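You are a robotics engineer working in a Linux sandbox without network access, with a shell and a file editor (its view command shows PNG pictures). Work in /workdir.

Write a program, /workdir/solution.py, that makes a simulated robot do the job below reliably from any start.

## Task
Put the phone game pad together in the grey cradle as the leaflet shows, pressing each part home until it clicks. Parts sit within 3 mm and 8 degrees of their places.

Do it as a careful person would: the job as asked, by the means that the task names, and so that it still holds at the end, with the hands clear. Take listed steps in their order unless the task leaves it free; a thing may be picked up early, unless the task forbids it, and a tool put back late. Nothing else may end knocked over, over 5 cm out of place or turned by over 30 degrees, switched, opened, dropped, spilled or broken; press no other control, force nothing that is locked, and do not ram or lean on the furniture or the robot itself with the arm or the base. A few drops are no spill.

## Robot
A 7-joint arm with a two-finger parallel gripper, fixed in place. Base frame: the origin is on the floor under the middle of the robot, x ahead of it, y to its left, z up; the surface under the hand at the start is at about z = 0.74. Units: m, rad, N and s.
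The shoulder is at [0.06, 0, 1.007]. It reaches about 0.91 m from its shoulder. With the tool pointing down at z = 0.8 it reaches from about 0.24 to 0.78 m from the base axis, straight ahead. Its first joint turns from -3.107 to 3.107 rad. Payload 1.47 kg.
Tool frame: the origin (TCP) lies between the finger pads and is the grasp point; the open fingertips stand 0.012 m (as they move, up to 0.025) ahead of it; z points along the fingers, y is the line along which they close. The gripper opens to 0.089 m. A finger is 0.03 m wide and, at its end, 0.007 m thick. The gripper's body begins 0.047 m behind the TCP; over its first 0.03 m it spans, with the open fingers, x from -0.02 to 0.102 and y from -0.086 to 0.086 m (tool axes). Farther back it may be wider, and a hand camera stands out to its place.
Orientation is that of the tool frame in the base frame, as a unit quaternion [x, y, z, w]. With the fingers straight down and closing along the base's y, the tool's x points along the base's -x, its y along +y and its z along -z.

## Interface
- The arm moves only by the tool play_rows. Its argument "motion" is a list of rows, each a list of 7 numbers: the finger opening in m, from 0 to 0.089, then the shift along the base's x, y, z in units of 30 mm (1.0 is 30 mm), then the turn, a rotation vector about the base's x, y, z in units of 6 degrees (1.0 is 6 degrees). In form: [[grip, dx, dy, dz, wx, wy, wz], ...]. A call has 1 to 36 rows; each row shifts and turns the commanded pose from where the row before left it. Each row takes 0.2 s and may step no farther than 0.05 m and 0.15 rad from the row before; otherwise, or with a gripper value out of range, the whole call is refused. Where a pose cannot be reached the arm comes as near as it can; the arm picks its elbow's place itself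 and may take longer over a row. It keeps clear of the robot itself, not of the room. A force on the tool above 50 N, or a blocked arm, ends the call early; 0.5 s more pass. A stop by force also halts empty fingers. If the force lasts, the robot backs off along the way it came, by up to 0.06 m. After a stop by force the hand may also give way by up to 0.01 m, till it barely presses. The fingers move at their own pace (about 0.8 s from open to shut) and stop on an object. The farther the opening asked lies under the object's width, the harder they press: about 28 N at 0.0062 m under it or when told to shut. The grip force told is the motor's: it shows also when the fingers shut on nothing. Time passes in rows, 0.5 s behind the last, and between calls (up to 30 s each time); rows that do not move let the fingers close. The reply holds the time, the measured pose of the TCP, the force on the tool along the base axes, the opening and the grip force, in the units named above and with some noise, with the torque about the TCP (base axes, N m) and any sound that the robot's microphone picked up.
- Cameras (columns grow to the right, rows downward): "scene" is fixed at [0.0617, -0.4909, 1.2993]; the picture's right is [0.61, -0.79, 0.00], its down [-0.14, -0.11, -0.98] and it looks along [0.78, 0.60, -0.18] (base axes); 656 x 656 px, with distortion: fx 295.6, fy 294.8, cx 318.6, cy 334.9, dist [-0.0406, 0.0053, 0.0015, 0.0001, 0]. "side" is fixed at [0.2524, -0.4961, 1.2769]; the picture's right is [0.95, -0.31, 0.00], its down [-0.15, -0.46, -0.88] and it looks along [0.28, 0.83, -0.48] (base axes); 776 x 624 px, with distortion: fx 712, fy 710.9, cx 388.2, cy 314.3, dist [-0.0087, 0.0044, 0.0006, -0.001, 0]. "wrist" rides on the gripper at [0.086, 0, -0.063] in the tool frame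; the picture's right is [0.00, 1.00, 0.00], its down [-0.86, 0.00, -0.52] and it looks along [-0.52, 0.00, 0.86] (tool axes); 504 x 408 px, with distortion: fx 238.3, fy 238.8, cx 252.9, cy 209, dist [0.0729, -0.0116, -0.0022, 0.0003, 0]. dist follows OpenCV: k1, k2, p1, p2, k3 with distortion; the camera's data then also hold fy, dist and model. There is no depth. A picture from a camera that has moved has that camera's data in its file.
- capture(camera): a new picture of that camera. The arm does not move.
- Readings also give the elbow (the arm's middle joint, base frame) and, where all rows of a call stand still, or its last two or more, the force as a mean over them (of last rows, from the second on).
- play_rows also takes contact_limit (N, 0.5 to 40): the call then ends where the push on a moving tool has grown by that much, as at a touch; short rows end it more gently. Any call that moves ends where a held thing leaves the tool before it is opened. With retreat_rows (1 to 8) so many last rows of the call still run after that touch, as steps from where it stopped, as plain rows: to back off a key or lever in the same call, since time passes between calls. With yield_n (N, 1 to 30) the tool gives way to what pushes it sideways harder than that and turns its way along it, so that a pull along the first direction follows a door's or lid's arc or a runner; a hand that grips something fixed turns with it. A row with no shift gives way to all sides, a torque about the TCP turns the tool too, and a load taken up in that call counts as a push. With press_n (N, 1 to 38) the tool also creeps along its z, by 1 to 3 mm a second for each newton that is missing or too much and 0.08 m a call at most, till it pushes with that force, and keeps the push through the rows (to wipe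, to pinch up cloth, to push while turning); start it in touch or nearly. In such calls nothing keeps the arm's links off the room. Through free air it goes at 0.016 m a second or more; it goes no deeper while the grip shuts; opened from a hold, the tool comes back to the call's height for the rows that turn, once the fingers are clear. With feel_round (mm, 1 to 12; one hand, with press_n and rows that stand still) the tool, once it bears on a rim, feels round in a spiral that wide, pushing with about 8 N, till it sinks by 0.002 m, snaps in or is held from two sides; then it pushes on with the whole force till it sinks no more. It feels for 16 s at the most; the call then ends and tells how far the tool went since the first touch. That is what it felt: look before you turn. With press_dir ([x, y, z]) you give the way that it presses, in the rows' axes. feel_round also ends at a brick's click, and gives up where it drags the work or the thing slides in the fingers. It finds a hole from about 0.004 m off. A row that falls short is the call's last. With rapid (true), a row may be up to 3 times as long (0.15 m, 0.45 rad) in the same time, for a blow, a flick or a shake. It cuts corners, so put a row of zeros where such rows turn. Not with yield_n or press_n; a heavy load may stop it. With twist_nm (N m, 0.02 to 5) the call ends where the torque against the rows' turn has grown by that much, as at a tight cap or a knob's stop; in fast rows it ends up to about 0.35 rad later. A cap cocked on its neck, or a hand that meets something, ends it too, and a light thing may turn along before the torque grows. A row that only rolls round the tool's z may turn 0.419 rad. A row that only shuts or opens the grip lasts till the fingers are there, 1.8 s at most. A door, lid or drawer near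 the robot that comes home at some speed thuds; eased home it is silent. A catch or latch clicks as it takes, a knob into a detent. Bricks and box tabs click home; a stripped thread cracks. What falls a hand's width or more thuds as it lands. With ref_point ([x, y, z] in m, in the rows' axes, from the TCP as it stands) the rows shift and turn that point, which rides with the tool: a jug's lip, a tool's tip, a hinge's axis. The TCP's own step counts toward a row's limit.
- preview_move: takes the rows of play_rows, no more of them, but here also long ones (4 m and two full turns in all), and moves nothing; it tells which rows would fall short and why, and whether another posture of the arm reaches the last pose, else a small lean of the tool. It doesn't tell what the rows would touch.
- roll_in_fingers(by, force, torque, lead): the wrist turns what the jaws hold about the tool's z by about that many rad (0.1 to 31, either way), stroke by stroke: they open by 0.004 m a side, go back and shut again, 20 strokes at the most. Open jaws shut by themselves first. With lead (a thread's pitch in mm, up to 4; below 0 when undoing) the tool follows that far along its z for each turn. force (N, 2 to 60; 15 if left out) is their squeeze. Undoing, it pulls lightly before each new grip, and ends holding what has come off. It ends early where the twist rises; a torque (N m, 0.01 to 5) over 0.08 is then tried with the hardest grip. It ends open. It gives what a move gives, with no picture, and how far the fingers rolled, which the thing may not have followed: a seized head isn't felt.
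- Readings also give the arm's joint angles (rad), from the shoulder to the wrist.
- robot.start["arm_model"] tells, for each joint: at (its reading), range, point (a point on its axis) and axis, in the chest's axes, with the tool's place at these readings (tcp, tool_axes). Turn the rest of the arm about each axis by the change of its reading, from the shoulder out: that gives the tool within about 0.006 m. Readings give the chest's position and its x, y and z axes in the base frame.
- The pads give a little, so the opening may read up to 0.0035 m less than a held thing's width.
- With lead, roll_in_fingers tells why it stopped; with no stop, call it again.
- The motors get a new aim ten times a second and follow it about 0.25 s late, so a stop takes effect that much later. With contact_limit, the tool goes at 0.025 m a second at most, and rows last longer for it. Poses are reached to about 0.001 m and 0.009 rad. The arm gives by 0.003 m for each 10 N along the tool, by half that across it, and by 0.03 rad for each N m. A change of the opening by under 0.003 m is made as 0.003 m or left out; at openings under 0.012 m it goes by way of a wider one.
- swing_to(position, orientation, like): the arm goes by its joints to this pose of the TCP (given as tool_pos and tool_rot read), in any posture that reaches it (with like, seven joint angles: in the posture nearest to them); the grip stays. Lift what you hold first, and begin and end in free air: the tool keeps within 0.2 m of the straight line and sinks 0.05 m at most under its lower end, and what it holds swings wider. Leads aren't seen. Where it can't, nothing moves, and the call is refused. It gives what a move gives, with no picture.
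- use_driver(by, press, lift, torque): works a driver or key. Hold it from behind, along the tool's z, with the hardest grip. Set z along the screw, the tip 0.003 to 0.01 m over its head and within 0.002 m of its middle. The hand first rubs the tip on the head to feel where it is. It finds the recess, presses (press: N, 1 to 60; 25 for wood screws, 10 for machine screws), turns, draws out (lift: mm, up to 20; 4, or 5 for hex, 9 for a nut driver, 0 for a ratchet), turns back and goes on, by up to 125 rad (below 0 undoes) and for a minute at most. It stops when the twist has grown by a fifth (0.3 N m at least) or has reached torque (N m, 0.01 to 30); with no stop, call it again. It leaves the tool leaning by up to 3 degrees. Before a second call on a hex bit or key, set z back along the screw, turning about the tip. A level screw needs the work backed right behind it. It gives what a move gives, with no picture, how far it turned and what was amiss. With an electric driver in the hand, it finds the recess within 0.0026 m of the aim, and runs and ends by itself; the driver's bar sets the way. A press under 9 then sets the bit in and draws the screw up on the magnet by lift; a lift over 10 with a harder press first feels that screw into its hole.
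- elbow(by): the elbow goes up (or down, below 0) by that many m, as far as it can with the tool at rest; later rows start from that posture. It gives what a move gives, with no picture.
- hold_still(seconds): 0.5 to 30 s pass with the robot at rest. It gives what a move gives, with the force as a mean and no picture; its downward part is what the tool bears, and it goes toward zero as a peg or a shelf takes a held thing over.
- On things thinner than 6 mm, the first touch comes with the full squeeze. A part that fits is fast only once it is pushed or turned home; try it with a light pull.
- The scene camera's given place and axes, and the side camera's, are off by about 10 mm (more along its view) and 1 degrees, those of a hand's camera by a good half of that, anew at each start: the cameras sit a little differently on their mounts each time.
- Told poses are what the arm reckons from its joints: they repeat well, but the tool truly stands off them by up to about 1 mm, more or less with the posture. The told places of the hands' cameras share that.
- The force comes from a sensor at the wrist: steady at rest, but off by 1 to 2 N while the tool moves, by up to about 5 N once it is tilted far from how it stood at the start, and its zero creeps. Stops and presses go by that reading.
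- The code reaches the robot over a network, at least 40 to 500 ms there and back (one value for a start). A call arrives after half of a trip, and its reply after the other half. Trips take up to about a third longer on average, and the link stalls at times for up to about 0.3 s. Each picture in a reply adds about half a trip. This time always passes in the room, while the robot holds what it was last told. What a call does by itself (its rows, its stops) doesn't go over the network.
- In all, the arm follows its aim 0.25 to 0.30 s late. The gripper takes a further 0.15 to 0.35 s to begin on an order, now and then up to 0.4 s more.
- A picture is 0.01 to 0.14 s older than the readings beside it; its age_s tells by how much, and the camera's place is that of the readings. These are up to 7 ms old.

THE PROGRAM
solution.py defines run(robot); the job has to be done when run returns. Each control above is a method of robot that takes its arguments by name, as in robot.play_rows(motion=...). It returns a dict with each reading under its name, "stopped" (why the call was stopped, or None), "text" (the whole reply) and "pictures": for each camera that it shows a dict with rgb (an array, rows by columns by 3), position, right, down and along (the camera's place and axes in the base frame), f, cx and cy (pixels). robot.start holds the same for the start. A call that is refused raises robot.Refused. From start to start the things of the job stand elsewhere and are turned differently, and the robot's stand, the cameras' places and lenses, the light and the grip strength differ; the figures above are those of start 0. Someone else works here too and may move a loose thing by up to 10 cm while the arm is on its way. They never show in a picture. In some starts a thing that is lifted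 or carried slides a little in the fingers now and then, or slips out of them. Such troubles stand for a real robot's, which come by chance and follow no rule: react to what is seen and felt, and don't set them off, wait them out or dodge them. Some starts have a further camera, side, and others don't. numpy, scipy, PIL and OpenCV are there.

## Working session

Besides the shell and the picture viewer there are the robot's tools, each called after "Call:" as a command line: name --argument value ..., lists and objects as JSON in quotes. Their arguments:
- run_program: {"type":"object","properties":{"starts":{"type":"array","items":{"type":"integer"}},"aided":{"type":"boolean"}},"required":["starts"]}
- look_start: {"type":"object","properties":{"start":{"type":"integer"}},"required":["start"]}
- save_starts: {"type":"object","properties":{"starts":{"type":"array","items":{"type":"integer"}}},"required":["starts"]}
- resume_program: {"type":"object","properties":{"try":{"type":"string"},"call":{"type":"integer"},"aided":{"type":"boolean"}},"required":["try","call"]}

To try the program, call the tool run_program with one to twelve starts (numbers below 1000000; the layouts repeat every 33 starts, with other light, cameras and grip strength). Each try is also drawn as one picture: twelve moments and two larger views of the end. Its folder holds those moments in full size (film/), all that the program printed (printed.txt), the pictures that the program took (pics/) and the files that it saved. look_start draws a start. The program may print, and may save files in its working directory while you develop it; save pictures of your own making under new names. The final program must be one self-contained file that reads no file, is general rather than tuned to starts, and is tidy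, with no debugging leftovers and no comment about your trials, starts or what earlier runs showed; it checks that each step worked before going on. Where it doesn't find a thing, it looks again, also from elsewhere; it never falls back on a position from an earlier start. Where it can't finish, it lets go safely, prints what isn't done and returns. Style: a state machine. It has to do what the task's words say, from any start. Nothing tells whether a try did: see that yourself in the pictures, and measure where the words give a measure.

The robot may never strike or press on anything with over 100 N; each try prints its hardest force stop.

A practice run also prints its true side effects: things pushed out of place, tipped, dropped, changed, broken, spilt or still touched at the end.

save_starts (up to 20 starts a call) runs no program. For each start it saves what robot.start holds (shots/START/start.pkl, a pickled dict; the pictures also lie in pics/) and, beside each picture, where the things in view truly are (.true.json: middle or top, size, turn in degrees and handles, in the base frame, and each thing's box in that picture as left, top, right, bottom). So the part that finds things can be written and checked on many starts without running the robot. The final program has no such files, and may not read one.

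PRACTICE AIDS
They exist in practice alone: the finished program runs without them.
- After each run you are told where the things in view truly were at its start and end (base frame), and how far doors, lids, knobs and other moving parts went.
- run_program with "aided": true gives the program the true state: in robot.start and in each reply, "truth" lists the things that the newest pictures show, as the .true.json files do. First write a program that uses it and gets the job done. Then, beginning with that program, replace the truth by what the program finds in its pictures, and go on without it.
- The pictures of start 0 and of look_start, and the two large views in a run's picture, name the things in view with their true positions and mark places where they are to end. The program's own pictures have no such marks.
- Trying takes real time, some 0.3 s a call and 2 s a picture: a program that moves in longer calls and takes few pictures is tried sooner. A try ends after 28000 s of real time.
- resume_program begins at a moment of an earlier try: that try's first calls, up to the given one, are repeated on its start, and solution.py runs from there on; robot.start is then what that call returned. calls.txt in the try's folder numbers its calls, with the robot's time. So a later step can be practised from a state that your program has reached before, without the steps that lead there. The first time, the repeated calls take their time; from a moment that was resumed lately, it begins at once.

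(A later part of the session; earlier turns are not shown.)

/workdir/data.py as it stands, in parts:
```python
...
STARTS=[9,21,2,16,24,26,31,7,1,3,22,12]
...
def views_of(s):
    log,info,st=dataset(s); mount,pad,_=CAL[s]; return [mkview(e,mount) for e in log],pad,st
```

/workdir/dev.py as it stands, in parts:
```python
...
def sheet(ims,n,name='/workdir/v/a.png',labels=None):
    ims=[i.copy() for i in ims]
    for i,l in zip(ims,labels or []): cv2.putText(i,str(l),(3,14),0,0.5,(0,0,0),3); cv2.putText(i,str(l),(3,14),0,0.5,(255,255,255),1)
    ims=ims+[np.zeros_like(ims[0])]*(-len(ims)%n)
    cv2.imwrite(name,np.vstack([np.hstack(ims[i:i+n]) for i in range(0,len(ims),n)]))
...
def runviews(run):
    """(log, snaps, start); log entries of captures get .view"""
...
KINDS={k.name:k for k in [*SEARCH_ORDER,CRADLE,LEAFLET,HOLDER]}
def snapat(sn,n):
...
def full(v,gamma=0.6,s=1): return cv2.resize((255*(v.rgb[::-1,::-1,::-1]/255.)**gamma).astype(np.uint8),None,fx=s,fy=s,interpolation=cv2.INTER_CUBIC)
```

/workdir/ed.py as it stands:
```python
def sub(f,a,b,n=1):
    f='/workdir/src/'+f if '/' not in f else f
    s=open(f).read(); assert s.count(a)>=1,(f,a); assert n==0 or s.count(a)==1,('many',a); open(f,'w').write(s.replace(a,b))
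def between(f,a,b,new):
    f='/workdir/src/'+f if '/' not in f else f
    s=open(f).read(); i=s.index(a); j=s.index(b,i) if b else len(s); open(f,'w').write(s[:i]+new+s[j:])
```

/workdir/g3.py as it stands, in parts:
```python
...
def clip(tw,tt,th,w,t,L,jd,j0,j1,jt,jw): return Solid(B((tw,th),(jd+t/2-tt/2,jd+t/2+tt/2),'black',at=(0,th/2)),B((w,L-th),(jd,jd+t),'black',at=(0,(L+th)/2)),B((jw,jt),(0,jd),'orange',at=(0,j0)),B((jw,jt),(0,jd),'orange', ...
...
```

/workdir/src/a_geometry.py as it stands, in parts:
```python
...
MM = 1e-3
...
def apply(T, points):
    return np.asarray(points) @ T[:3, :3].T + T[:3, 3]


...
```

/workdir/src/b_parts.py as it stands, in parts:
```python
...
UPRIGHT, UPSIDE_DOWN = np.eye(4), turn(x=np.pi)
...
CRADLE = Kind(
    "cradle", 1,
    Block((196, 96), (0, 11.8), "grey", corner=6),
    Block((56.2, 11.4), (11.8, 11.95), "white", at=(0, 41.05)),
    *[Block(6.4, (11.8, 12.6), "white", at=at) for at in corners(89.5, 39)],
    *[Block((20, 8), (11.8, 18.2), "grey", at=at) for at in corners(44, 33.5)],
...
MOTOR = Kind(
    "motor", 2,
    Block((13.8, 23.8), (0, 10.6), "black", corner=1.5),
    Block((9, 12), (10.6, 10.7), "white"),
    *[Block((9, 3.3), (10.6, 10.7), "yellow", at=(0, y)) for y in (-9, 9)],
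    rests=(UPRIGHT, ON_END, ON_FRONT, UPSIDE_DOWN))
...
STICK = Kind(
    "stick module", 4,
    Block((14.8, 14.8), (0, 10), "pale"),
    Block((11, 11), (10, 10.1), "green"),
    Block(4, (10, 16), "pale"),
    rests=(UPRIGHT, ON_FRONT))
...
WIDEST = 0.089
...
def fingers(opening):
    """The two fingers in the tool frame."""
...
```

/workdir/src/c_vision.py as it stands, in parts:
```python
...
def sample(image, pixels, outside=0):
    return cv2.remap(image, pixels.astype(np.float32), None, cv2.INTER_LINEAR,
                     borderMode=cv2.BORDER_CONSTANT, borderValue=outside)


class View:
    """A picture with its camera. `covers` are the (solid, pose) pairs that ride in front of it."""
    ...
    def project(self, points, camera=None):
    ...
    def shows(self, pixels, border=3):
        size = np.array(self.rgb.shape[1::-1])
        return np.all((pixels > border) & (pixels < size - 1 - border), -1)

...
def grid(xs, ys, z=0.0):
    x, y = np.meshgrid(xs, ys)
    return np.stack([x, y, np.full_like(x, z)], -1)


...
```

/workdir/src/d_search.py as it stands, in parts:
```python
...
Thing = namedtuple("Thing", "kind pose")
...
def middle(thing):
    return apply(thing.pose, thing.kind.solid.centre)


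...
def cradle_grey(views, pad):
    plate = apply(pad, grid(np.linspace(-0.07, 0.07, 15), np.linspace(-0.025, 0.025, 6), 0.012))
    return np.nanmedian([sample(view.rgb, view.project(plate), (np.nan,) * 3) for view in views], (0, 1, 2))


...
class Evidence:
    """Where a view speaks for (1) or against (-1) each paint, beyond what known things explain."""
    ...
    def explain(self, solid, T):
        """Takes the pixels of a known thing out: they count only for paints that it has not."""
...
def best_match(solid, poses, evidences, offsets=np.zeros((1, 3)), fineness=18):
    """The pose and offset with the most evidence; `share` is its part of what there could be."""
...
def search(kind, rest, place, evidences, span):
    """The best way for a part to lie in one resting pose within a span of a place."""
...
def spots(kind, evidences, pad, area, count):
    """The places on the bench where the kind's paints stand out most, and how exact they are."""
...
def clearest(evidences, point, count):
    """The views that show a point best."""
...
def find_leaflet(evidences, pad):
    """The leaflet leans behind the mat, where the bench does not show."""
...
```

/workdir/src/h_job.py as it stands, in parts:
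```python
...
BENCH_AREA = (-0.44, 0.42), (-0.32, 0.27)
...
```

```bash
cd /workdir && cat > q.py <<'E'
exec(open('dev.py').read())
log,sn,st=runviews('017_start3')
V=[e['view'] for e in log if 'view' in e and e['state']=='survey'][:12]
J=snapat(sn,52)
ims=[]
for v in V:
    im=full(v,0.8)
    for t in J.loose:
        p=v.project(middle(t)); cv2.circle(im,(int(503-p[0]),int(407-p[1])),12,(255,0,255),1)
    for P in ([0.46,-0.074,0.745],[0.385,-0.179,0.748]):
        p=v.project(np.array(P)); cv2.circle(im,(int(503-p[0]),int(407-p[1])),16,(0,255,0),1)
    ims.append(cv2.resize(im,None,fx=0.75,fy=0.75,interpolation=cv2.INTER_AREA))
sheet(ims,4)
E
python q.py
```

```text
(no output)
```

View /workdir/v/a.png

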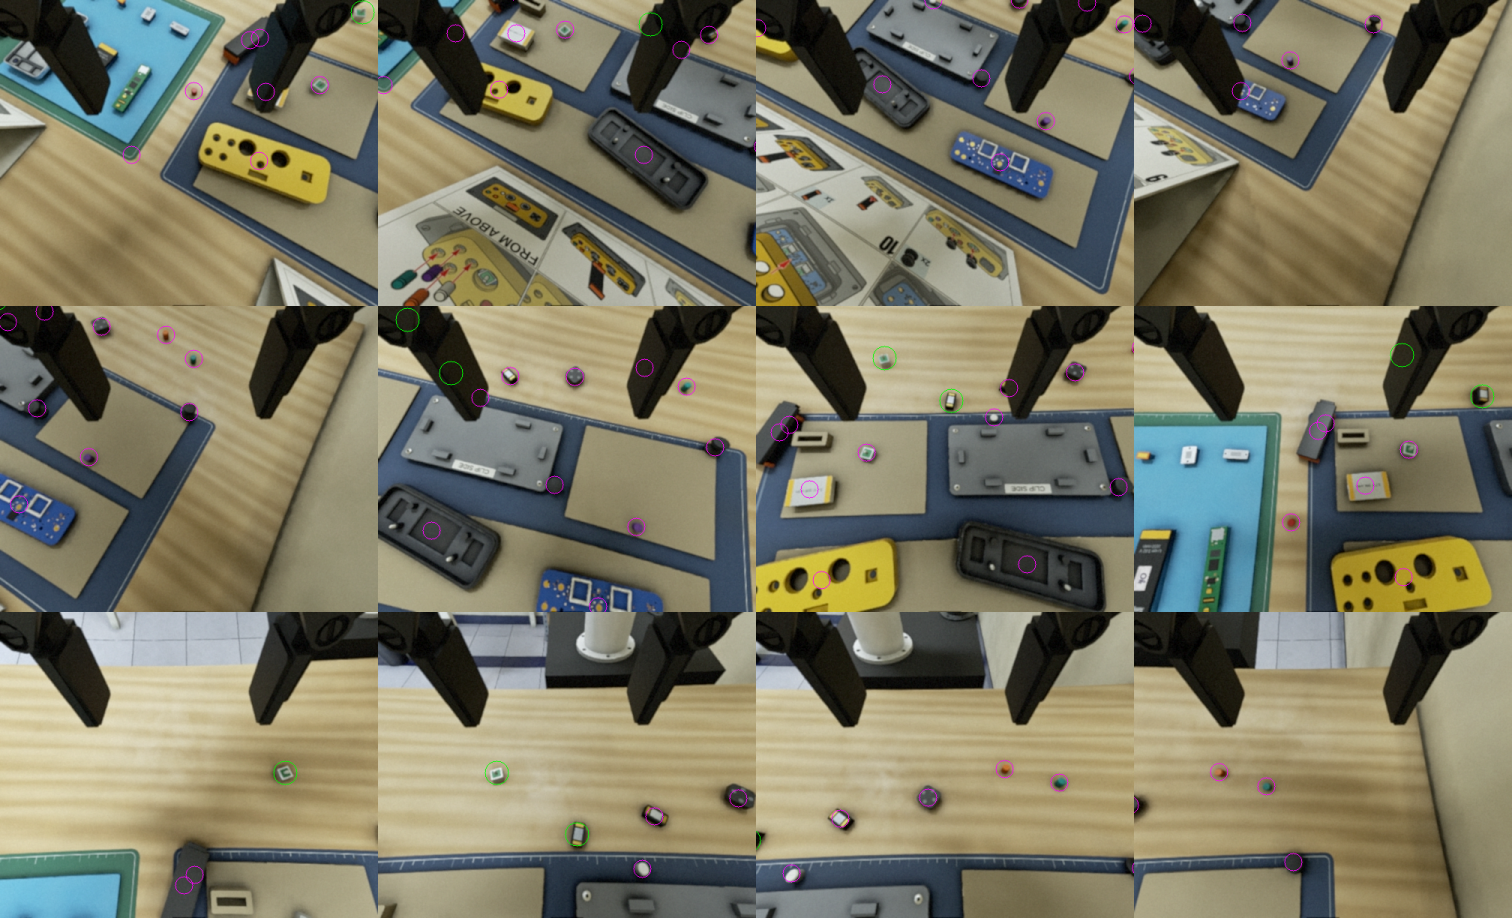

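```bash
cd /workdir && cat > q.py <<'E'
exec(open('dev.py').read())
log,sn,st=runviews('017_start3')
V=[e['view'] for e in log if 'view' in e and e['state']=='survey'][:12]
J=snapat(sn,52)
E=[Evidence(v,J.grey,J.fixtures[:1]) for v in V]
print(J.grey)
ims=[]
for kind,P in ((MOTOR,[0.46,-0.074,0.74]),(STICK,[0.385,-0.179,0.74]),(MOTOR,[0.439,0.014,0.74])):
    P=np.array(P); C=clearest(E,P,3)
    m=search(kind,UPRIGHT,P,C,0.006); print(kind.name,m.share,m.amount, [round(best_match(kind.solid,[m.pose],[e]).share,2) for e in C])
    pl,_=spots(kind,E,J.pad,BENCH_AREA,12); print([int(np.linalg.norm(p-P)*1000) for p in pl])
    for e in C[:2]:
        p=e.view.project(P+[0,0,.006]).astype(int); sl=np.s_[p[1]-24:p[1]+24,p[0]-24:p[0]+24]
        up=lambda a:cv2.resize(a,(192,192),interpolation=cv2.INTER_NEAREST)
        g=lambda a:up(np.dstack([((a[sl]+1)*127).astype(np.uint8)]*3))
        ims+=[up(e.view.rgb[sl][:,:,::-1].astype(np.uint8)),g(e.bench)]+[g(e.images[k]) for k in ('black','white','pale','yellow','green')]
sheet(ims,7,labels=['rgb','bench','black','white','pale','yellow','green'])
E
python q.py
```

```text
[83.1875 88.729  87.6846]
motor 0.10730917614569178 4.046348600165193e-05 [np.float64(0.1), np.float64(0.15), np.float64(0.0)]
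[192, 254, 394, 269, 380, 234, 333, 335, 463, 244, 286, 182]
stick module 0.4310653129401013 0.0001217203069438554 [np.float64(0.49), np.float64(0.53), np.float64(0.27)]
[157, 268, 410, 246, 589, 406, 404, 500, 422, 384, 515, 438]
motor 0.2569884239267432 0.00010052802113521093 [np.float64(0.3), np.float64(0.3), np.float64(0.13)]
[101, 344, 309, 359, 364, 324, 376, 383, 422, 192, 353, 213]
```

View /workdir/v/a.png

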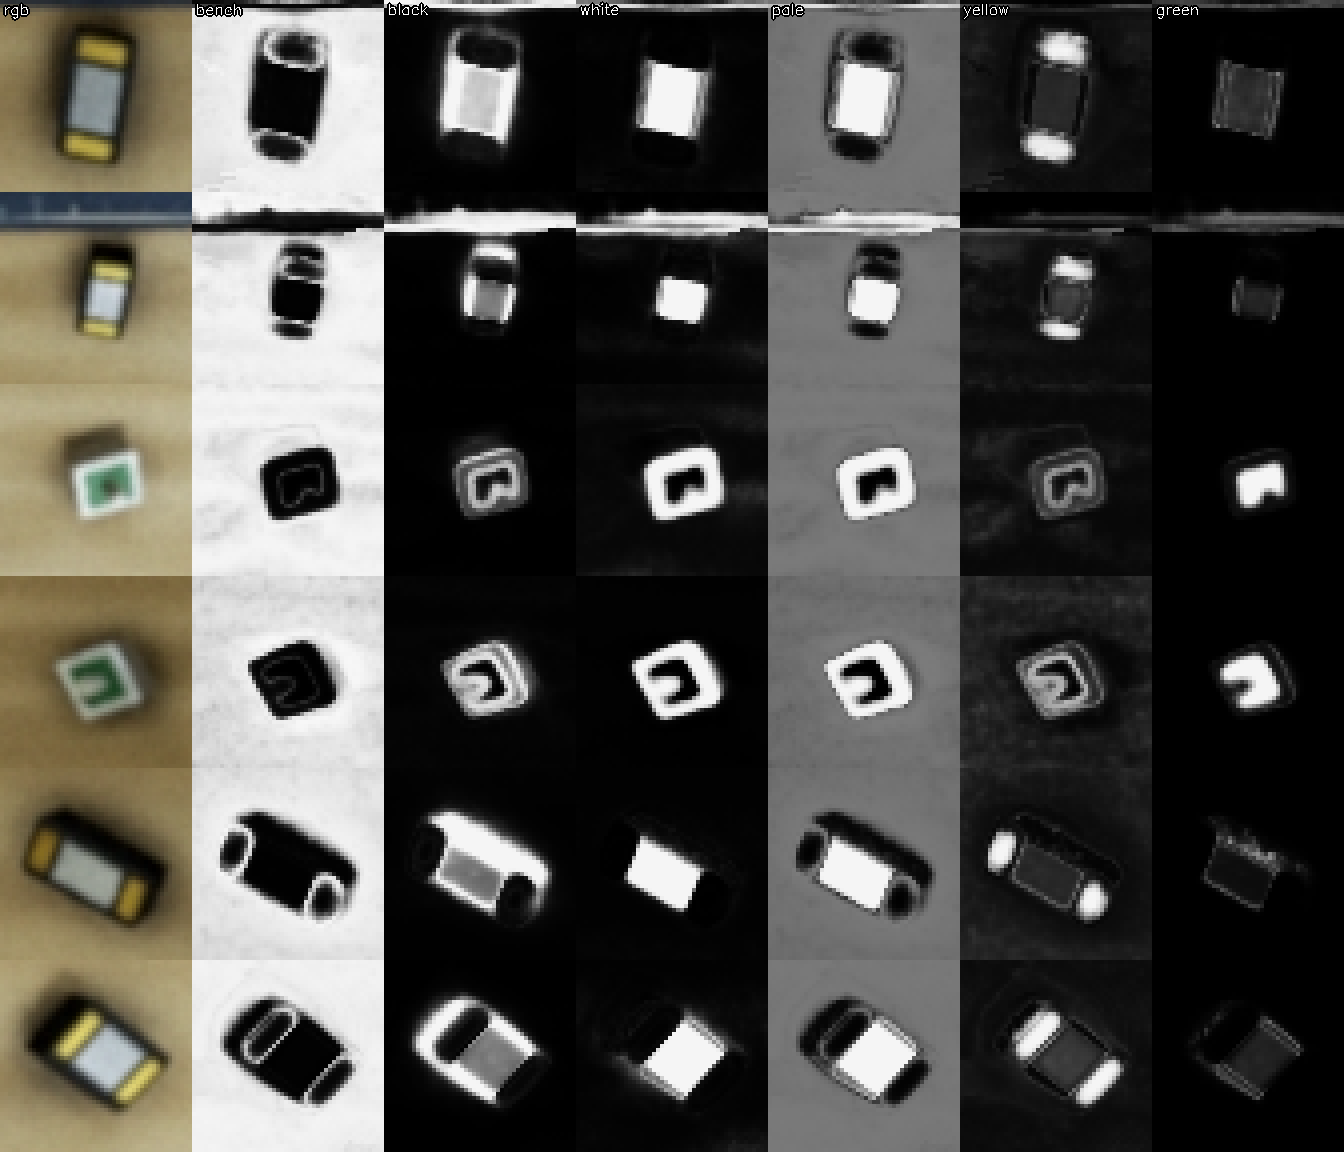

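```bash
cd /workdir; cat > tr.sh <<'E'
#!/bin/bash
# compact trace: tr.sh RUN [from] [to]
cat /workdir/runs/$1*/trace.txt | awk -v a=${2:-0} -v b=${3:-99999} '{n=substr($1,2)+0; if(n>=a&&n<=b)print}' | grep -v "clip holder\|{}  F\|'contact_limit': 8}  F [^]]*] w [0-9.]* *$\|'contact_limit': 4}  F [^]]*] w [0-9.]* *$\|{} \[.*w [0-9.]* *$" | sed "s/stopped in row \([0-9]*\): lim was asked.*the r[ow]*/LIM/; s/ t[0-9]*\]/]/; s/{'press_n': /p/; s/, 'yield_n': [0-9.]*}//; s/{'contact_limit': \([0-9]\)}/c\1/; s/, 'feel_round': /feel/; s/\['\([a-z ]*\)'\]/\1/; s/  */ /g; s/\[ /[/g" | awk '/^\[[0-9]*\] [A-Z]/{printf "\n%s",$0;next}{sub(/^\[[0-9]*\]/,"");printf " |%s",$0}' | sed 's/ w [0-9.]* */ /g' | cut -c1-${W:-420}; echo
E
chmod +x tr.sh; ./tr.sh 017_start29
```

```text
[0] CALIBRATE 0 shell | c2 F [-0. 0.2 0.4] LIM  | swing [-0.3 0.3 0.4 2.1 -0.2 0.8 0.3]  | swing [0.1 0.2 -0. 2.1 -0. 0.8 1.7]  | pad [0.5494 0.0208 0.7398] -89.83 mount [-4. -3.6 0.8]
[29] SURVEY 0 shell | find shell 0.82 [-40.4 136.7 4. ] y113.2 t0.0 | find cover 0.63 [121.1 160.5 4. ] y13.2 t0.0 | find board 0.37 [-184.9 149.8 12.1] y3.2 t0.0 | find cell 0.47 [270.8 39.3 12. ] y-173.5 t0.0 | find phone clip 0.59 [219. -17. 14.4] y46.5 t90.0 | find steering key 0.8 [-20. -94.6 -0. ] y149.8 t0.0 | find stick module 0.43 [184.6 29.8 4. ] y129.8 t0.0 | find stick module 0.34 [115.4 -187.2 -0.1] y109
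[53] LOCATE 0 shell | swing [0.1 0.5 -0. 1.7 -0. 1. -0.2]  | refine [-40.7 135.4 4.6] y-68.5 t0.0 1.45 | fit shell [-0.29 -0.11 0. ] [0. -0. 0.3] 0.66 | at [-41. 135.3 4. ] y-68.2 t0.0 plan home w58/66 l0>-0 [0.5 0. 2.4] cpu10
[59] PICK 0 shell | fit shell [0.18 0.75 0. ] [-0. 0. -0.1] 0.54
[66] CARRY 0 shell | fit shell [0.26 -0.07 0. ] [0. -0. 0.1] 0.4 | fit cradle [-0.01 0.06 0. ] [0. -0. 0.] 0.84
[68] SEAT 0 shell | c2 [0. -0.1 0.3] F [-0.5 -0.5 0.9] LIM  | p5 [0. 0.3 0.1] F [-0.4 -2. 4.5] | p1 [-0.1 -0.4 0.3] F [-0.1 0. 0.5] 
[74] INSPECT 0 shell | examine [0.2 -0.3 12.2] y-0.0 t0.3 0.68
[78] ADVANCE 0 shell
[78] LOCATE 1 motor | refine [283.8 -127.7 0.1] y-129.7 t0.0 1.58 | fit motor [-0.06 -0.04 0. ] [-0. 0. -0.] 0.92 | at [283.8 -127.8 -0.1] y-129.7 t0.0 plan home w24/32 l25>25 [11.1 -0. 10.6] cpu5
[82] PICK 1 motor | fit motor [-0.07 -0.22 -0. ] [0. -0. 0.1] 1.0
[89] CARRY 1 motor | fit motor [-0.76 -0.09 0. ] [0. -0. 0.2] 0.9 | fit cradle [-0.11 0.06 0. ] [0. -0. 0.1] 0.79 | fit shell [-0.27 0.19 0. ] [0. -0. 0.2] 0.34
[91] SEAT 1 motor | c2 [0. 0.2 1.3] F [0.9 -0.7 0.3] LIM  | p5 [-0.6 1. 1. ] F [0.2 -1.3 5.4] | p10 [-0.7 1.1 0.8] F [1. -2.8 9.3] | p16 [-0.6 0.8 -0.3] F [0.5 -2.4 13. ] snap | p1 [-1. -0.2 -0.3] F [1.9 1.9 -0.3] 
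[99] ADVANCE 1 motor
[99] LOCATE 2 motor | refine [185.6 -200.6 0.4] y-114.0 t0.0 1.6 | fit motor [-0.19 0.04 0. ] [0. -0. 0.1] 0.93 | at [185.5 -200.5 -0.1] y-113.9 t0.0 plan home w24/32 l25>25 [11.1 -0. 10.6] cpu6
[103] PICK 2 motor | fit motor [-0.49 -0.94 -0. ] [0. -0. 0.1] 1.0
[110] CARRY 2 motor | fit motor [0.82 0.07 -0. ] [-0. 0. -0.2] 0.82 | fit cradle [-0.4 -0.13 -0. ] [0. -0. 0.] 0.9 | fit shell [0.1 0.22 0. ] [0. -0. 0.4] 0.46
[112] SEAT 2 motor | c2 [0. -0.1 3.4] F [-1.6 -0.5 1.3] LIM  | p5 [0.9 -0. 0.7] F [0.6 -0.9 3.7] | p10 [1.2 0.8 0.6] F [-0.5 -2. 9.8] | p16 [1.7 0.1 -0.4] F [-0.2 -2. 14.1] snap | p1 [1.9 -0.7 -0.3] F [-3.3 1.8 1. ] 
[120] ADVANCE 2 motor
[120] LOCATE 3 cell | refine [268.2 38.3 12.1] y-175.6 t0.0 1.35 | fit cell [-0.06 1.31 0. ] [-0. 0. -0.2] 0.87 | at [268.2 39.6 12. ] y-175.8 t0.0 plan home w32/40 l0>-0 [0. -0. 2.6] cpu7
[124] PICK 3 cell | fit cell [0.37 0.21 -0. ] [-0. 0. -0.3] 0.98
[131] CARRY 3 cell | fit cell [-0.05 -0.11 0. ] [-0. 0. -0.] 0.82 | fit cradle [-0.27 -0.01 0. ] [-0. 0. -0.] 0.87 | fit shell [0.32 0.11 -0. ] [0. -0. 0.1] 0.49
[133] SEAT 3 cell | c2 [0.6 0.6 1.7] F [-0.2 -0.5 0.6] LIM  | p5 [0.6 0.7 1.6] F [-0.3 0.3 3.2] | p1 [0.6 -0.6 2.4] F [-0.2 -0.4 0.3] 
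[139] INSPECT 3 cell | examine [-0.5 0. 15.8] y179.0 t0.3 0.98
[143] PRESS 3 cell | c2 [0.2 0. 33. ] F [-0.3 -0.4 0.8] LIM  | p4} [0.2 0.5 32.8] F [-0.1 -2. 4.5] | p10 [0.2 0.5 32.6] F [-0.7 -2.8 10.7] | p16 [0.4 0.1 31.4] F [0.3 -2.1 15. ] snap | p1 [0.4 -3.5 31.8] F [-0.3 -0.5 0.8] 
[150] ADVANCE 3 cell
[150] LOCATE 4 board | refine [-185. 150.1 12.6] y3.0 t0.0 1.5 | fit board [0.12 0.14 0. ] [0. -0. 0.1] 0.89 | at [-184.8 150.2 12.1] y3.1 t0.0 plan home w42/50 l0>0 [1.6 0. -4.8] cpu7
[154] PICK 4 board | fit board [0.16 0.07 0. ] [-0. 0. -0.1] 0.87
[161] CARRY 4 board | fit board [0.25 -0.01 0. ] [-0. 0. -0.1] 0.74 | fit cradle [-0.13 0.11 0. ] [0. -0. 0.] 0.88 | fit shell [-0.04 -0.13 -0. ] [-0. 0. -0.] 0.4
[163] SEAT 4 board | c2 [0. 1. 5.9] F [-0.3 0.3 0.7] LIM  | p5 [0. 1.1 4.9] F [-0.4 0.4 4.1] | p1 [0. 1.3 5.2] F [-0.2 0.4 1. ] 
[169] INSPECT 4 board | examine [-0.3 0.5 28.4] y0.1 t0.2 0.85
[173] PRESS 4 board | c2 [0.1 1. 30.5] F [-0.4 -0.5 0.8] LIM  | p4} [0.3 1.3 30.4] F [-0.8 -0.1 3.3] | p10 [0.5 1.6 30.2] F [-0.2 -2.6 9.4] | p16 [0.3 1. 29. ] F [-0. -3.4 16.1] snap | p1 [0.4 -2.4 29.3] F [-0.2 -0.6 0.8] 
[180] ADVANCE 4 board
[180] LOCATE 5 stick module | refine [183.9 29.9 4.1] y129.3 t0.0 1.35 | fit stick module [0.01 -0.03 0. ] [-0. 0. -0.] 0.95 | at [183.9 29.9 4. ] y129.3 t0.0 plan home w15/23 l0>-0 [0. 0. 4.4] cpu5
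[184] PICK 5 stick module | fit stick module [-0. 0.19 0. ] [0. -0. 0.1] 0.83
[191] CARRY 5 stick module | fit stick module [0.34 0.01 -0. ] [-0. 0. -0.1] 0.84 | fit cradle [0.12 -0.09 -0. ] [0. -0. 0.] 0.88 | fit board [0.26 -0.03 -0. ] [0. -0. 0.1] 0.77
[193] SEAT 5 stick module | c2 [-0.4 0.8 2. ] F [-0.6 -0.3 1.1] LIM  | p5 [-0.3 0.8 1.9] F [-0. -0.6 4.2] | p10 [-0.2 1.2 1.8] F [-0.7 -2.1 9.4] | p16 [-0.3 0.9 1.6] F [-0.6 -0.6 13.6] | p24 [-0.2 0.5 -0.8] F [-0.2 -1.8 20.3] snap | p1 [-0.4 -0.3 -0.8] F [0.7 1.4 2.6] 
[202] ADVANCE 5 stick module
[202] LOCATE 6 stick module | refine [115.6 -187. -0.3] y106.7 t0.0 1.41 | fit stick module [-0.11 0.01 -0. ] [0. -0. 0.2] 0.93 | at [115.5 -187. -0.1] y106.9 t0.0 plan home w15/23 l0>-0 [0. -0. 4.4] cpu5
[206] PICK 6 stick module | fit stick module [-0.01 -0.25 -0. ] [-0. 0. -0.2] 0.9
[213] CARRY 6 stick module | fit stick module [0.12 0. -0. ] [-0. 0. -0.4] 0.81 | fit cradle [0.04 0.06 -0. ] [-0. 0. -0.] 0.94 | fit board [0.01 0.1 0. ] [0. -0. 0.1] 0.8
[215] SEAT 6 stick module | c2 [-0.5 0.9 1.9] F [-0.2 -0.7 0.6] LIM  | p5 [-0.5 1.2 1.7] F [0.4 -1.4 4.1] | p10 [-0.4 1.2 1.6] F [-0.4 -2.7 9.5] | p16 [-0.4 1. 1.4] F [-0.4 -2.1 14.9] | p24 [-0.3 0.4 -1. ] F [-0.3 -2.6 22.2] snap | p1 [-0.4 -0.3 -1. ] F [-0.5 2.2 1.7] 
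[224] ADVANCE 6 stick module
[224] LOCATE 7 cover | refine [121.1 162. 4.1] y13.1 t0.0 1.58 | fit cover [-0.02 0.05 0. ] [0. -0. 0.] 0.81 | at [121.1 162.1 4. ] y13.1 t0.0 plan home w58/66 l0>-0 [-0.5 -0. 8.4] cpu9
[229] PICK 7 cover | swing [0.2 0.7 -0.5 1.6 0.5 0.8 1. ]  | swing [0. 0.8 -0.2 1.4 0.3 0.9 -0.5]  | swing [-0.2 0.8 -0. 1.3 -0. 1.1 -2. ]  | fit cover [-0.3 -0.15 0. ] [0. -0. 0.] 0.81
[240] CARRY 7 cover | fit cover [0.4 -0.06 -0. ] [0. -0. 0.1] 0.64 | fit cradle [-0.02 0.2 0. ] [0. -0. 0.1] 0.89 | fit shell [-0.13 0.31 0. ] [0. -0. 0.] 0.36
[242] SEAT 7 cover | c2 [-0.1 0.2 1.8] F [-0.1 -0.7 1. ] LIM  | p5 [0.1 0.8 1.5] F [0.2 -3. 6.4] | p10 [0.1 0.7 1.4] F [-0. -3. 9.4] | p16 [0.2 0.6 1.3] F [-0.7 -2.8 15.6] | p24 [0.2 0.1 0.2] F [-0.4 -1.6 21.1] snap | p1 [0.1 -0.9 0.5] F [-0.9 0.2 1. ] 
[251] ADVANCE 7 cover
[251] LOCATE 8 red button | refine [363.5 96.7 -1. ] y76.5 t0.0 1.68 | fit red button [-0.07 -0.05 -0. ] [0. -0. 0.] 0.77 | at [363.4 96.7 -0. ] y76.5 t0.0 plan home w9/17 l0>-0 [0. -0. 6.1] cpu4
[256] PICK 8 red button | swing [-0.5 0.9 0. 1.1 -0. 1.2 2.6]  | fit red button [-0.41 -0.93 -0. ] [0. 0. 0.] 0.82
[265] CARRY 8 red button | fit red button [0.44 0.17 -0. ] [-0. -0. 0.] 0.46 | fit cradle [-0.3 -0.09 0. ] [0. -0. 0.] 0.86 | fit cover [0.1 -0.07 -0. ] [-0. 0. -0.1] 0.73
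[268] SEAT 8 red button | c2 [0.1 0.5 1.5] F [-0.9 -0.7 1.6] LIM  | p5 [-0.1 1.4 1.1] F [-1.1 -1. 6.4] | p10 [-0.2 1.8 -0. ] F [0.1 -1.3 7. ] snap | p1 [0.1 0.6 0.3] F [0.1 -0.6 1. ] 
[275] ADVANCE 8 red button
[275] LOCATE 9 steering key | swing [-0. -0.1 -0. 2.5 -0. 0.8 -1.6]  | refine [-20.4 -94.8 0.3] y147.1 t0.0 1.74 | fit steering key [0.1 -0.14 0. ] [0. -0. 0.] 0.93 | at [-20.3 -95. -0. ] y147.1 t0.0 plan home w24/32 l0>-0 [0. 0. 5.7] cpu5
[281] PICK 9 steering key | fit steering key [-0.22 0.57 0. ] [-0. 0. -0.3] 0.87
[288] CARRY 9 steering key | fit steering key [0.43 0.02 -0. ] [0. -0. 0.1] 0.77 | fit cradle [0.11 0.12 0. ] [-0. 0. -0.] 0.73 | fit cover [0.25 -0.03 -0. ] [-0. 0. -0.1] 0.84
[290] SEAT 9 steering key | c2 [0. -0.1 3.2] F [-0.5 -0.2 -0.2] LIM  | p5 [-0.1 0.7 0.9] F [-0.9 -2. 5.8] | p10 [0.2 0.7 0.8] F [-0.8 -2.3 8.6] | p16 [0.1 0.7 -0.2] F [-0.5 -4.1 15.9] snap | p1 [0.1 -0.2 0. ] F [-0.5 0.2 3.3] 
[298] ADVANCE 9 steering key
[298] LOCATE 10 orange button | refine [-342.3 104.2 -0.6] y83.2 t0.0 1.63 | fit orange button [-0.08 -0.13 -0. ] [0. -0. 0.] 0.84 | at [-342.4 104.1 0.1] y83.2 t0.0 plan home w10/18 l0>0 [-0. -0. 6.] cpu4
[302] PICK 10 orange button | !! Refused('it found no way there; nothing moved')
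[305] RETREAT 10 orange button | swing [0.6 -0. 0. 1.3 -0. 1.8 -1.6] 
[310] RECOVER 10 orange button
[310] LOCATE 10 orange button | refine [-341.8 105.1 -0.8] y76.5 t0.0 1.49 | fit orange button [-0.03 -0.15 -0. ] [0. -0. -0.] 0.63 | at [-341.8 105. 0.1] y76.5 t0.0 plan home w10/18 l0>0 [-0. -0. 6.] cpu4
[315] PICK 10 orange button | swing [0.5 1. 0. 0.9 -0. 1.2 2.4]  | fit orange button [0.29 -0.64 -0. ] [0. 0. -0.] 0.76
[324] CARRY 10 orange button | fit orange button [0.98 -0.4 -0. ] [-0. -0. 0.] 0.41 | fit cradle [-0.19 0.1 0. ] [-0. 0. -0.] 0.94 | fit cover [-0.12 0.02 0. ] [-0. 0. -0.1] 0.81
[326] SEAT 10 orange button | c2 [0.7 0.2 1.2] F [-0.5 -0.3 1.3] LIM  | p5 [0.6 1.1 1.2] F [-0.3 -2.3 6.5] | p10 [0.4 1.1 1. ] F [-0.2 -2.1 9.7] | p16 [0.3 0.3 -0.2] F [-0.9 -1.2 14. ] snap | p1 [0.3 -0.7 0. ] F [-1.5 1.4 0.7] 
[334] ADVANCE 10 orange button
[334] LOCATE 11 teal button | swing [0.8 0.1 -0. 2.4 -0.1 0.9 -0.2]  | refine [-232.1 -214.7 -0.4] y89.8 t0.0 1.52 | fit teal button [-0.1 0. -0. ] [0. -0. 0.] 0.87 | at [-232.2 -214.7 -0. ] y89.8 t0.0 plan home w10/18 l0>-0 [0. 0. 6.] cpu5
[340] PICK 11 teal button | fit teal button [0.46 0.1 -0. ] [-0. -0. -0.] 0.84
[347] CARRY 11 teal button | fit teal button [-0.13 -0.31 -0. ] [-0. -0. -0.] 0.46 | fit cradle [0.19 0.33 0. ] [-0. 0. -0.] 0.91 | fit cover [0.16 0.04 -0. ] [-0. 0. -0.2] 0.79
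[349] SEAT 11 teal button | c2 [0.4 -0.4 1.1] F [-0.8 -0.5 1. ] LIM  | p5 [0.4 -0.2 0.9] F [-0.6 0. 3.7] | p10 [-0. 0.4 -0.1] F [-0.8 -1.5 7.7] snap | p1 [-0. -0.6 -0.1] F [-0.4 0.2 0.6] 
[356] ADVANCE 11 teal button
[356] LOCATE 12 white button | refine [-100.9 -98.4 -0.5] y96.5 t0.0 1.27 | fit white button [-0.11 0.11 0. ] [-0. -0. -0.] 0.88 | at [-101. -98.3 -0. ] y96.5 t0.0 plan home w10/18 l0>0 [-0. 0. 6.] cpu5
[360] PICK 12 white button | fit white button [-0.13 -0.28 -0. ] [0. -0. -0.] 0.72
[367] CARRY 12 white button | fit white button [0.12 0.17 0. ] [-0. -0. -0.] 0.56 | fit cradle [0.04 0.04 -0. ] [-0. 0. -0.] 0.94 | fit cover [-0.01 0.26 0. ] [-0. 0. -0.2] 0.81
[369] SEAT 12 white button | c2 [0.3 0.2 1.2] F [-0.4 -0.5 1.1] LIM  | p5 [0.1 1. 0.9] F [0.3 -0.8 4.3] | p10 [-0.1 0.6 0. ] F [-0.7 -2.2 8.7] snap | p1 [-0.1 -0.4 0. ] F [-0.3 -0.3 0.8] 
[376] ADVANCE 12 white button
[376] LOCATE 13 purple button | refine [-327.8 146.8 -0.5] y89.8 t0.0 1.37 | fit purple button [-0.03 -0.16 -0. ] [0. 0. -0.] 0.58 | at [-327.8 146.6 0.1] y89.8 t0.0 plan home w10/18 l-12>-12 [-9.7 0. 9.1] cpu5
[380] PICK 13 purple button | swing [0.5 0.9 0. 0.6 0. 1.6 -0. ]  | fit purple button [-0.19 -0.84 -0. ] [0. -0. -0.] 0.44
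[390] CARRY 13 purple button | fit purple button [0.24 0.11 -0. ] [-0. 0. -0.] 0.65 | fit cradle [0.03 -0.33 -0. ] [0. -0. 0.] 0.73 | fit cover [0.11 0.08 -0. ] [-0. 0. -0.2] 0.9
[392] SEAT 13 purple button | c2 [-0.5 0.1 1.5] F [-1.1 -0.4 1.8] LIM  | p5 [-0.7 0.9 1.4] F [-1. -0.9 5. ] | p10 [-0.5 0.8 -0. ] F [-1.5 -1.8 9. ] snap | p1 [-0.6 0.1 0.4] F [-1.1 0.8 0.9] 
[399] ADVANCE 13 purple button
[399] LOCATE 14 thumb cap | swing [0.5 0.6 -0. 1.5 -0. 1. 2.1]  | refine [-236.1 45.4 3.8] y83.2 t0.0 1.56 | fit thumb cap [0.04 -0.15 -0. ] [0. -0. -0.] 0.68 | at [-236. 45.2 4. ] y83.2 t0.0 plan home w19/27 l0>0 [0. -0. 8.9] cpu6
[406] PICK 14 thumb cap | swing [-0. 0.6 0.5 1.8 -0.6 0.7 -0.6]  | swing [0.2 0.6 0.3 1.7 -0.3 0.8 1.2]  | swing [0.4 0.5 0. 1.7 -0. 0.9 2.9]  | fit thumb cap [0.93 0.42 -0. ] [0. 0. 0.] 0.74
[417] CARRY 14 thumb cap | fit thumb cap [0.87 -0.09 -0. ] [-0. -0. 0.] 0.53 | fit cradle [-0.14 0.11 0. ] [-0. 0. -0.] 0.86 | fit cover [0.06 0.35 0. ] [0. -0. 0.] 0.91
[420] SEAT 14 thumb cap | c2 [-0.1 0.2 4.1] F [-0.3 -0.4 0.2] LIM  | p5 [-0. 0.7 0.6] F [0.9 -2.3 6.5] | p10 [-0. 0.8 0.5] F [0.2 -1.7 9.4] | p16 [0.1 0.8 0.3] F [-0.7 -1.5 14.5] | p24 [-0. 0.1 -1.1] F [0.4 -0.9 20.8] snap | p1 [0.1 -1.2 -0.9] F [-0.2 -0.1 0.8] 
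[429] ADVANCE 14 thumb cap
[429] LOCATE 15 thumb cap | swing [0.4 0. 0. 2.4 -0. 0.7 -1.2]  | refine [-194.7 -106.5 -0. ] y83.2 t0.0 1.63 | fit thumb cap [-0.01 0.01 -0. ] [-0. 0. -0.] 0.81 | at [-194.7 -106.4 0. ] y83.2 t0.0 plan home w19/27 l0>0 [2.5 0. 8.9] cpu6
[435] PICK 15 thumb cap | fit thumb cap [0.08 0.12 0. ] [0. 0. 0.] 0.82
[442] CARRY 15 thumb cap | fit thumb cap [0.08 -0.02 -0. ] [-0. -0. 0.] 0.57 | fit cradle [0.25 0.09 -0. ] [-0. 0. -0.] 0.86 | fit cover [-0.75 0.05 0. ] [0. -0. 0.1] 0.72
[444] SEAT 15 thumb cap | c2 [0.3 0.5 1.2] F [-0.6 -0.4 0.7] LIM  | p5 [0.3 0.7 1.1] F [-0.5 -0.1 3.7] | p10 [0.4 1. 0.9] F [-0.6 -2.8 9.3] | p16 [0.5 0.7 0.7] F [-0.6 -1.2 14.4] | p24 [0.5 0.8 -0.8] F [-0.4 -3.5 23.5] snap | p1 [0.1 -0.2 -0.3] F [-0.5 2.9 1.6] 
[453] ADVANCE 15 thumb cap
[453] LOCATE 16 phone clip | refine [217.9 -16.3 21.7] y46.6 t93.1 1.47 | fit phone clip [0.15 -0.29 -0. ] [-0. 0. -0.1] 0.74 | at [218.1 -16.5 21.1] y46.4 t93.1 plan home w30/38 l-62>31 [0. 3.3 12.8] cpu11
[457] PICK 16 phone clip | fit phone clip [-0.08 -0.12 -0. ] [0. -0. 0.3] 0.69
[464] CARRY 16 phone clip | fit phone clip [-0.11 -0.64 -0. ] [0. -0. 1.2] 0.8 | fit cradle [-0.14 -0.1 0. ] [0. -0. 0.] 0.68 | fit cover [-0.37 -0.34 0. ] [-0. 0. -0.1] 0.76
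[466] SEAT 16 phone clip | c2 [-0.3 0.1 5.8] F [-0.4 -0.1 -0.2] LIM  | p5 [-0.2 0.9 5.1] F [-1. -0.9 4.1] | p10feel2.5} [1.2 1.1 2.2] F [-6.5 1.8 4.9] | p10 [1. 1.4 1.9] F [-2.4 -1.5 9.8] | p16 [1.1 1.9 1.5] F [-1.3 -3.6 17.1] | p24 [1.3 1.8 0.8] F [-0.4 -1.7 21. ] snap | p1 [0.9 0.3 1.6] F [-0.3 -0.2 0.9] 
[476] ADVANCE 16 phone clip
[476] FINISH 17 phone clip
```

```bash
cd /workdir; cat data.py; cat t6.py; cat load.py
```

```text
"""dev: datasets of e4"""
exec(open('/workdir/dev.py').read())
import glob
STARTS=[9,21,2,16,24,26,31,7,1,3,22,12]
def dataset(s):
    f=sorted(glob.glob(f'/workdir/runs/01[12]_start{s}/log.pkl'))[-1]
    log,info,start=pickle.load(open(f,'rb')); return log,info,start
def mkview(e,mount=np.eye(4)):
    tag,pic,tool,op,tr=e[:5]; v=View(pic); v.tool=tool; v.pose=tool@CAMERA_IN_TOOL@mount; v.covers=[(fingers(op),tool)]; v.tag=tag; v.truth=tr; return v
CAL=pickle.load(open('/workdir/calib.pkl','rb'))
TRUTHKIND={'pad shell':SHELL,'rumble motor':MOTOR,'pouch cell':CELL,'pad circuit board':BOARD,'stick module':STICK,'pad cover':COVER,'steering key':KEY,'thumb cap':CAP,'red button':RED_BUTTON,**{k+' button':v for k,v in BUTTONS.items()}}
def views_of(s):
    log,info,st=dataset(s); mount,pad,_=CAL[s]; return [mkview(e,mount) for e in log],pad,st
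exec(open('data.py').read())
import time,sys
ORDER=[SHELL,COVER,BOARD,CELL,CLIP,KEY,STICK,STICK,CAP,CAP,MOTOR,MOTOR,HOLDER,RED_BUTTON,*BUTTONS.values()]
AREA=((-0.44,0.42),(-0.32,0.27))
res={}
for s in [int(a) for a in sys.argv[1:]] or STARTS:
    V,pad,st=views_of(s); t0=time.time(); grey=cradle_grey(V[:9],pad)
    S=[v for v in V if v.tag=='survey']; E=[Evidence(v,grey,[Thing(CRADLE,pad)]) for v in S]
    things=[find_leaflet(E,pad)]
    for e in E: e.explain(LEAFLET.solid,things[0].pose)
    tr=[t for v in S for t in v.truth]; row=[]
    for k in ORDER:
        m=find(k,E,pad,AREA); th=Thing(k,m.pose); things.append(th)
        for e in E: e.explain(k.solid,m.pose)
        c=[t for t in tr if TRUTHKIND.get(t['name']) is k]
        d=''
        if c:
            t=min(c,key=lambda t:np.linalg.norm(middle(th)-t['centre'])); d=np.linalg.norm(middle(th)-t['centre'])*1000
            d=('' if d<3 else f' D{d:.0f}')+('' if abs(tilt_of(m.pose)/DEG-t['tilt'])<25 else f" T{tilt_of(m.pose)/DEG:.0f}/{t['tilt']:.0f}")
            if k.turns and t['tilt']<20 and abs(wrap(yaw_of(m.pose)-t['yaw']*DEG,2*np.pi/k.turns))>8*DEG: d+=f" Y{wrap(yaw_of(m.pose)-t['yaw']*DEG,2*np.pi/k.turns)/DEG:.0f}"
        row.append(f'{k.name.split()[-1][:4] if "butt" not in k.name else k.name[:3]} {m.share:.2f}{d}')
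    print(s,round(time.time()-t0),'|'.join(row),flush=True)
    pickle.dump([(t.kind.name,t.pose) for t in things],open(f'/tmp/things{s}.pkl','wb'))
import pickle, json, glob, numpy as np
def start(s): return pickle.load(open(f'/workdir/shots/{s}/start.pkl','rb'))
def truth(s):
    out={}
    for f in glob.glob(f'/workdir/shots/{s}/pics/*.true.json'):
        t=json.load(open(f))
        for k,v in t.items():
            if isinstance(v,list):
                for x in v: out[(x['name'],tuple(x['centre']))]=x
    return list(out.values())
```

```bash
cd /workdir && mkdir -p sv && cat > svmake.py <<'E'
"""dev: collects survey datasets into sv/NAME.pkl = dict(views,pad,grey,seated,kinds,truth)"""
exec(open('data.py').read())
import os,sys
def enc(v): return dict(rgb=v.rgb.astype(np.uint8),focus=v.focus,middle=v.middle,dist=v.dist,pose=v.pose,tool=v.tool)
def tr_of(S): return list({(t['name'],tuple(np.round(t['centre'],2))):t for v in S for t in v.truth or []}.values())
for s in STARTS:
    if os.path.exists(f'sv/e{s}.pkl'): continue
    V,pad,st=views_of(s); S=[v for v in V if v.tag=='survey']
    pickle.dump(dict(views=[enc(v) for v in S],pad=pad,grey=cradle_grey(V[:9],pad),seated=[],truth=tr_of(S)),open(f'sv/e{s}.pkl','wb'))
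for d in sorted(glob.glob('runs/*/log.pkl')):
    name=d.split('/')[1]
    if int(name[:3])<14 or glob.glob(f'sv/{name}_*'): continue
    log,sn,st=runviews(name)
    for i,x in enumerate(sn):
        if x[1]=='survey':
            end=sn[i+1][0] if i+1<len(sn) else 1e9
            S=[e['view'] for e in log if 'view' in e and x[0]<e['n']<=end]; J=snapat(sn[:i+1],x[0])
            if len(S)>=12 and S[0].truth is not None:
                pickle.dump(dict(views=[enc(v) for v in S],pad=J.pad,grey=J.grey,seated=[(t.kind.name,t.pose) for t in J.seated],truth=tr_of(S)),open(f'sv/{name}_{x[0]}.pkl','wb'))
print(sorted(os.listdir('sv')))
E
python svmake.py
cat >> data.py <<'E'
def survey_set(name):
    d=pickle.load(open(f'/workdir/sv/{name}.pkl','rb')); V=[]
    for e in d['views']:
        v=View.__new__(View); v.__dict__.update(e); v.rgb=v.rgb.astype(np.float32); v.covers=[(fingers(WIDEST),v.tool)]; V.append(v)
    d['views']=V; d['seated']=[Thing(KINDS[n],T) for n,T in d['seated']]; return d
def survey_names(): return sorted(f.split('/')[-1][:-4] for f in glob.glob('/workdir/sv/*.pkl'))
def halves(names):
    import sys,subprocess,os
    if len(sys.argv)>1: return [n for n in names if any(n==a or (a.endswith('*') and n.startswith(a[:-1])) for a in sys.argv[1:])]
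    ps=[subprocess.Popen([sys.executable,sys.argv[0],*names[k::2]],stdout=subprocess.PIPE,stderr=subprocess.STDOUT,text=True,env={**os.environ,'OMP_NUM_THREADS':'1'}) for k in (0,1)]
    for p in ps: print(p.communicate()[0],end='')
    return []
E
cat > q.py <<'E'
exec(open('data.py').read())
d=survey_set('017_start3_28'); pad=d['pad']; E=[Evidence(v,d['grey'],[Thing(CRADLE,pad)]) for v in d['views']]
L=find_leaflet(E,pad)
for e in E: e.explain(L.kind.solid,L.pose)
cell=2*MM
ground=apply(pad,grid(*[np.arange(a,b,cell) for a,b in BENCH_AREA],10*MM))
ims=[]
for paints in (['pale','green'],['black','white','yellow']):
  for mode in (0,1):
    total=seen=0
    for e in E:
        px=e.view.project(ground); im=np.max([e.images[p] for p in paints],0)
        w=1 if mode==0 else (0.25/np.linalg.norm(ground-e.view.eye,axis=2))**4
        total+=w*sample(im if mode==0 else np.maximum(im,0),px); seen+=w*e.view.shows(px)*(1 if mode==0 else sample((e.images['red']!=0).astype(np.float32),px))
    mean=np.maximum(0,total/np.maximum(seen,2 if mode==0 else 0.5))
    ims.append(cv2.resize(np.dstack([(np.clip(mean,0,1)*255).astype(np.uint8)[::-1]]*3),None,fx=1.6,fy=1.6))
sheet(ims,2)
E
python q.py
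```

```text
['014_start3_104.pkl', '014_start3_136.pkl', '014_start3_167.pkl', '014_start3_197.pkl', '014_start3_229.pkl', '014_start3_26.pkl', '014_start3_260.pkl', '014_start3_290.pkl', '014_start3_322.pkl', '014_start3_353.pkl', '014_start3_74.pkl', '015_start29_24.pkl', '015_start3_26.pkl', '017_start29_29.pkl', '017_start3_103.pkl', '017_start3_28.pkl', 'e1.pkl', 'e12.pkl', 'e16.pkl', 'e2.pkl', 'e21.pkl', 'e22.pkl', 'e24.pkl', 'e26.pkl', 'e3.pkl', 'e31.pkl', 'e7.pkl', 'e9.pkl']
```

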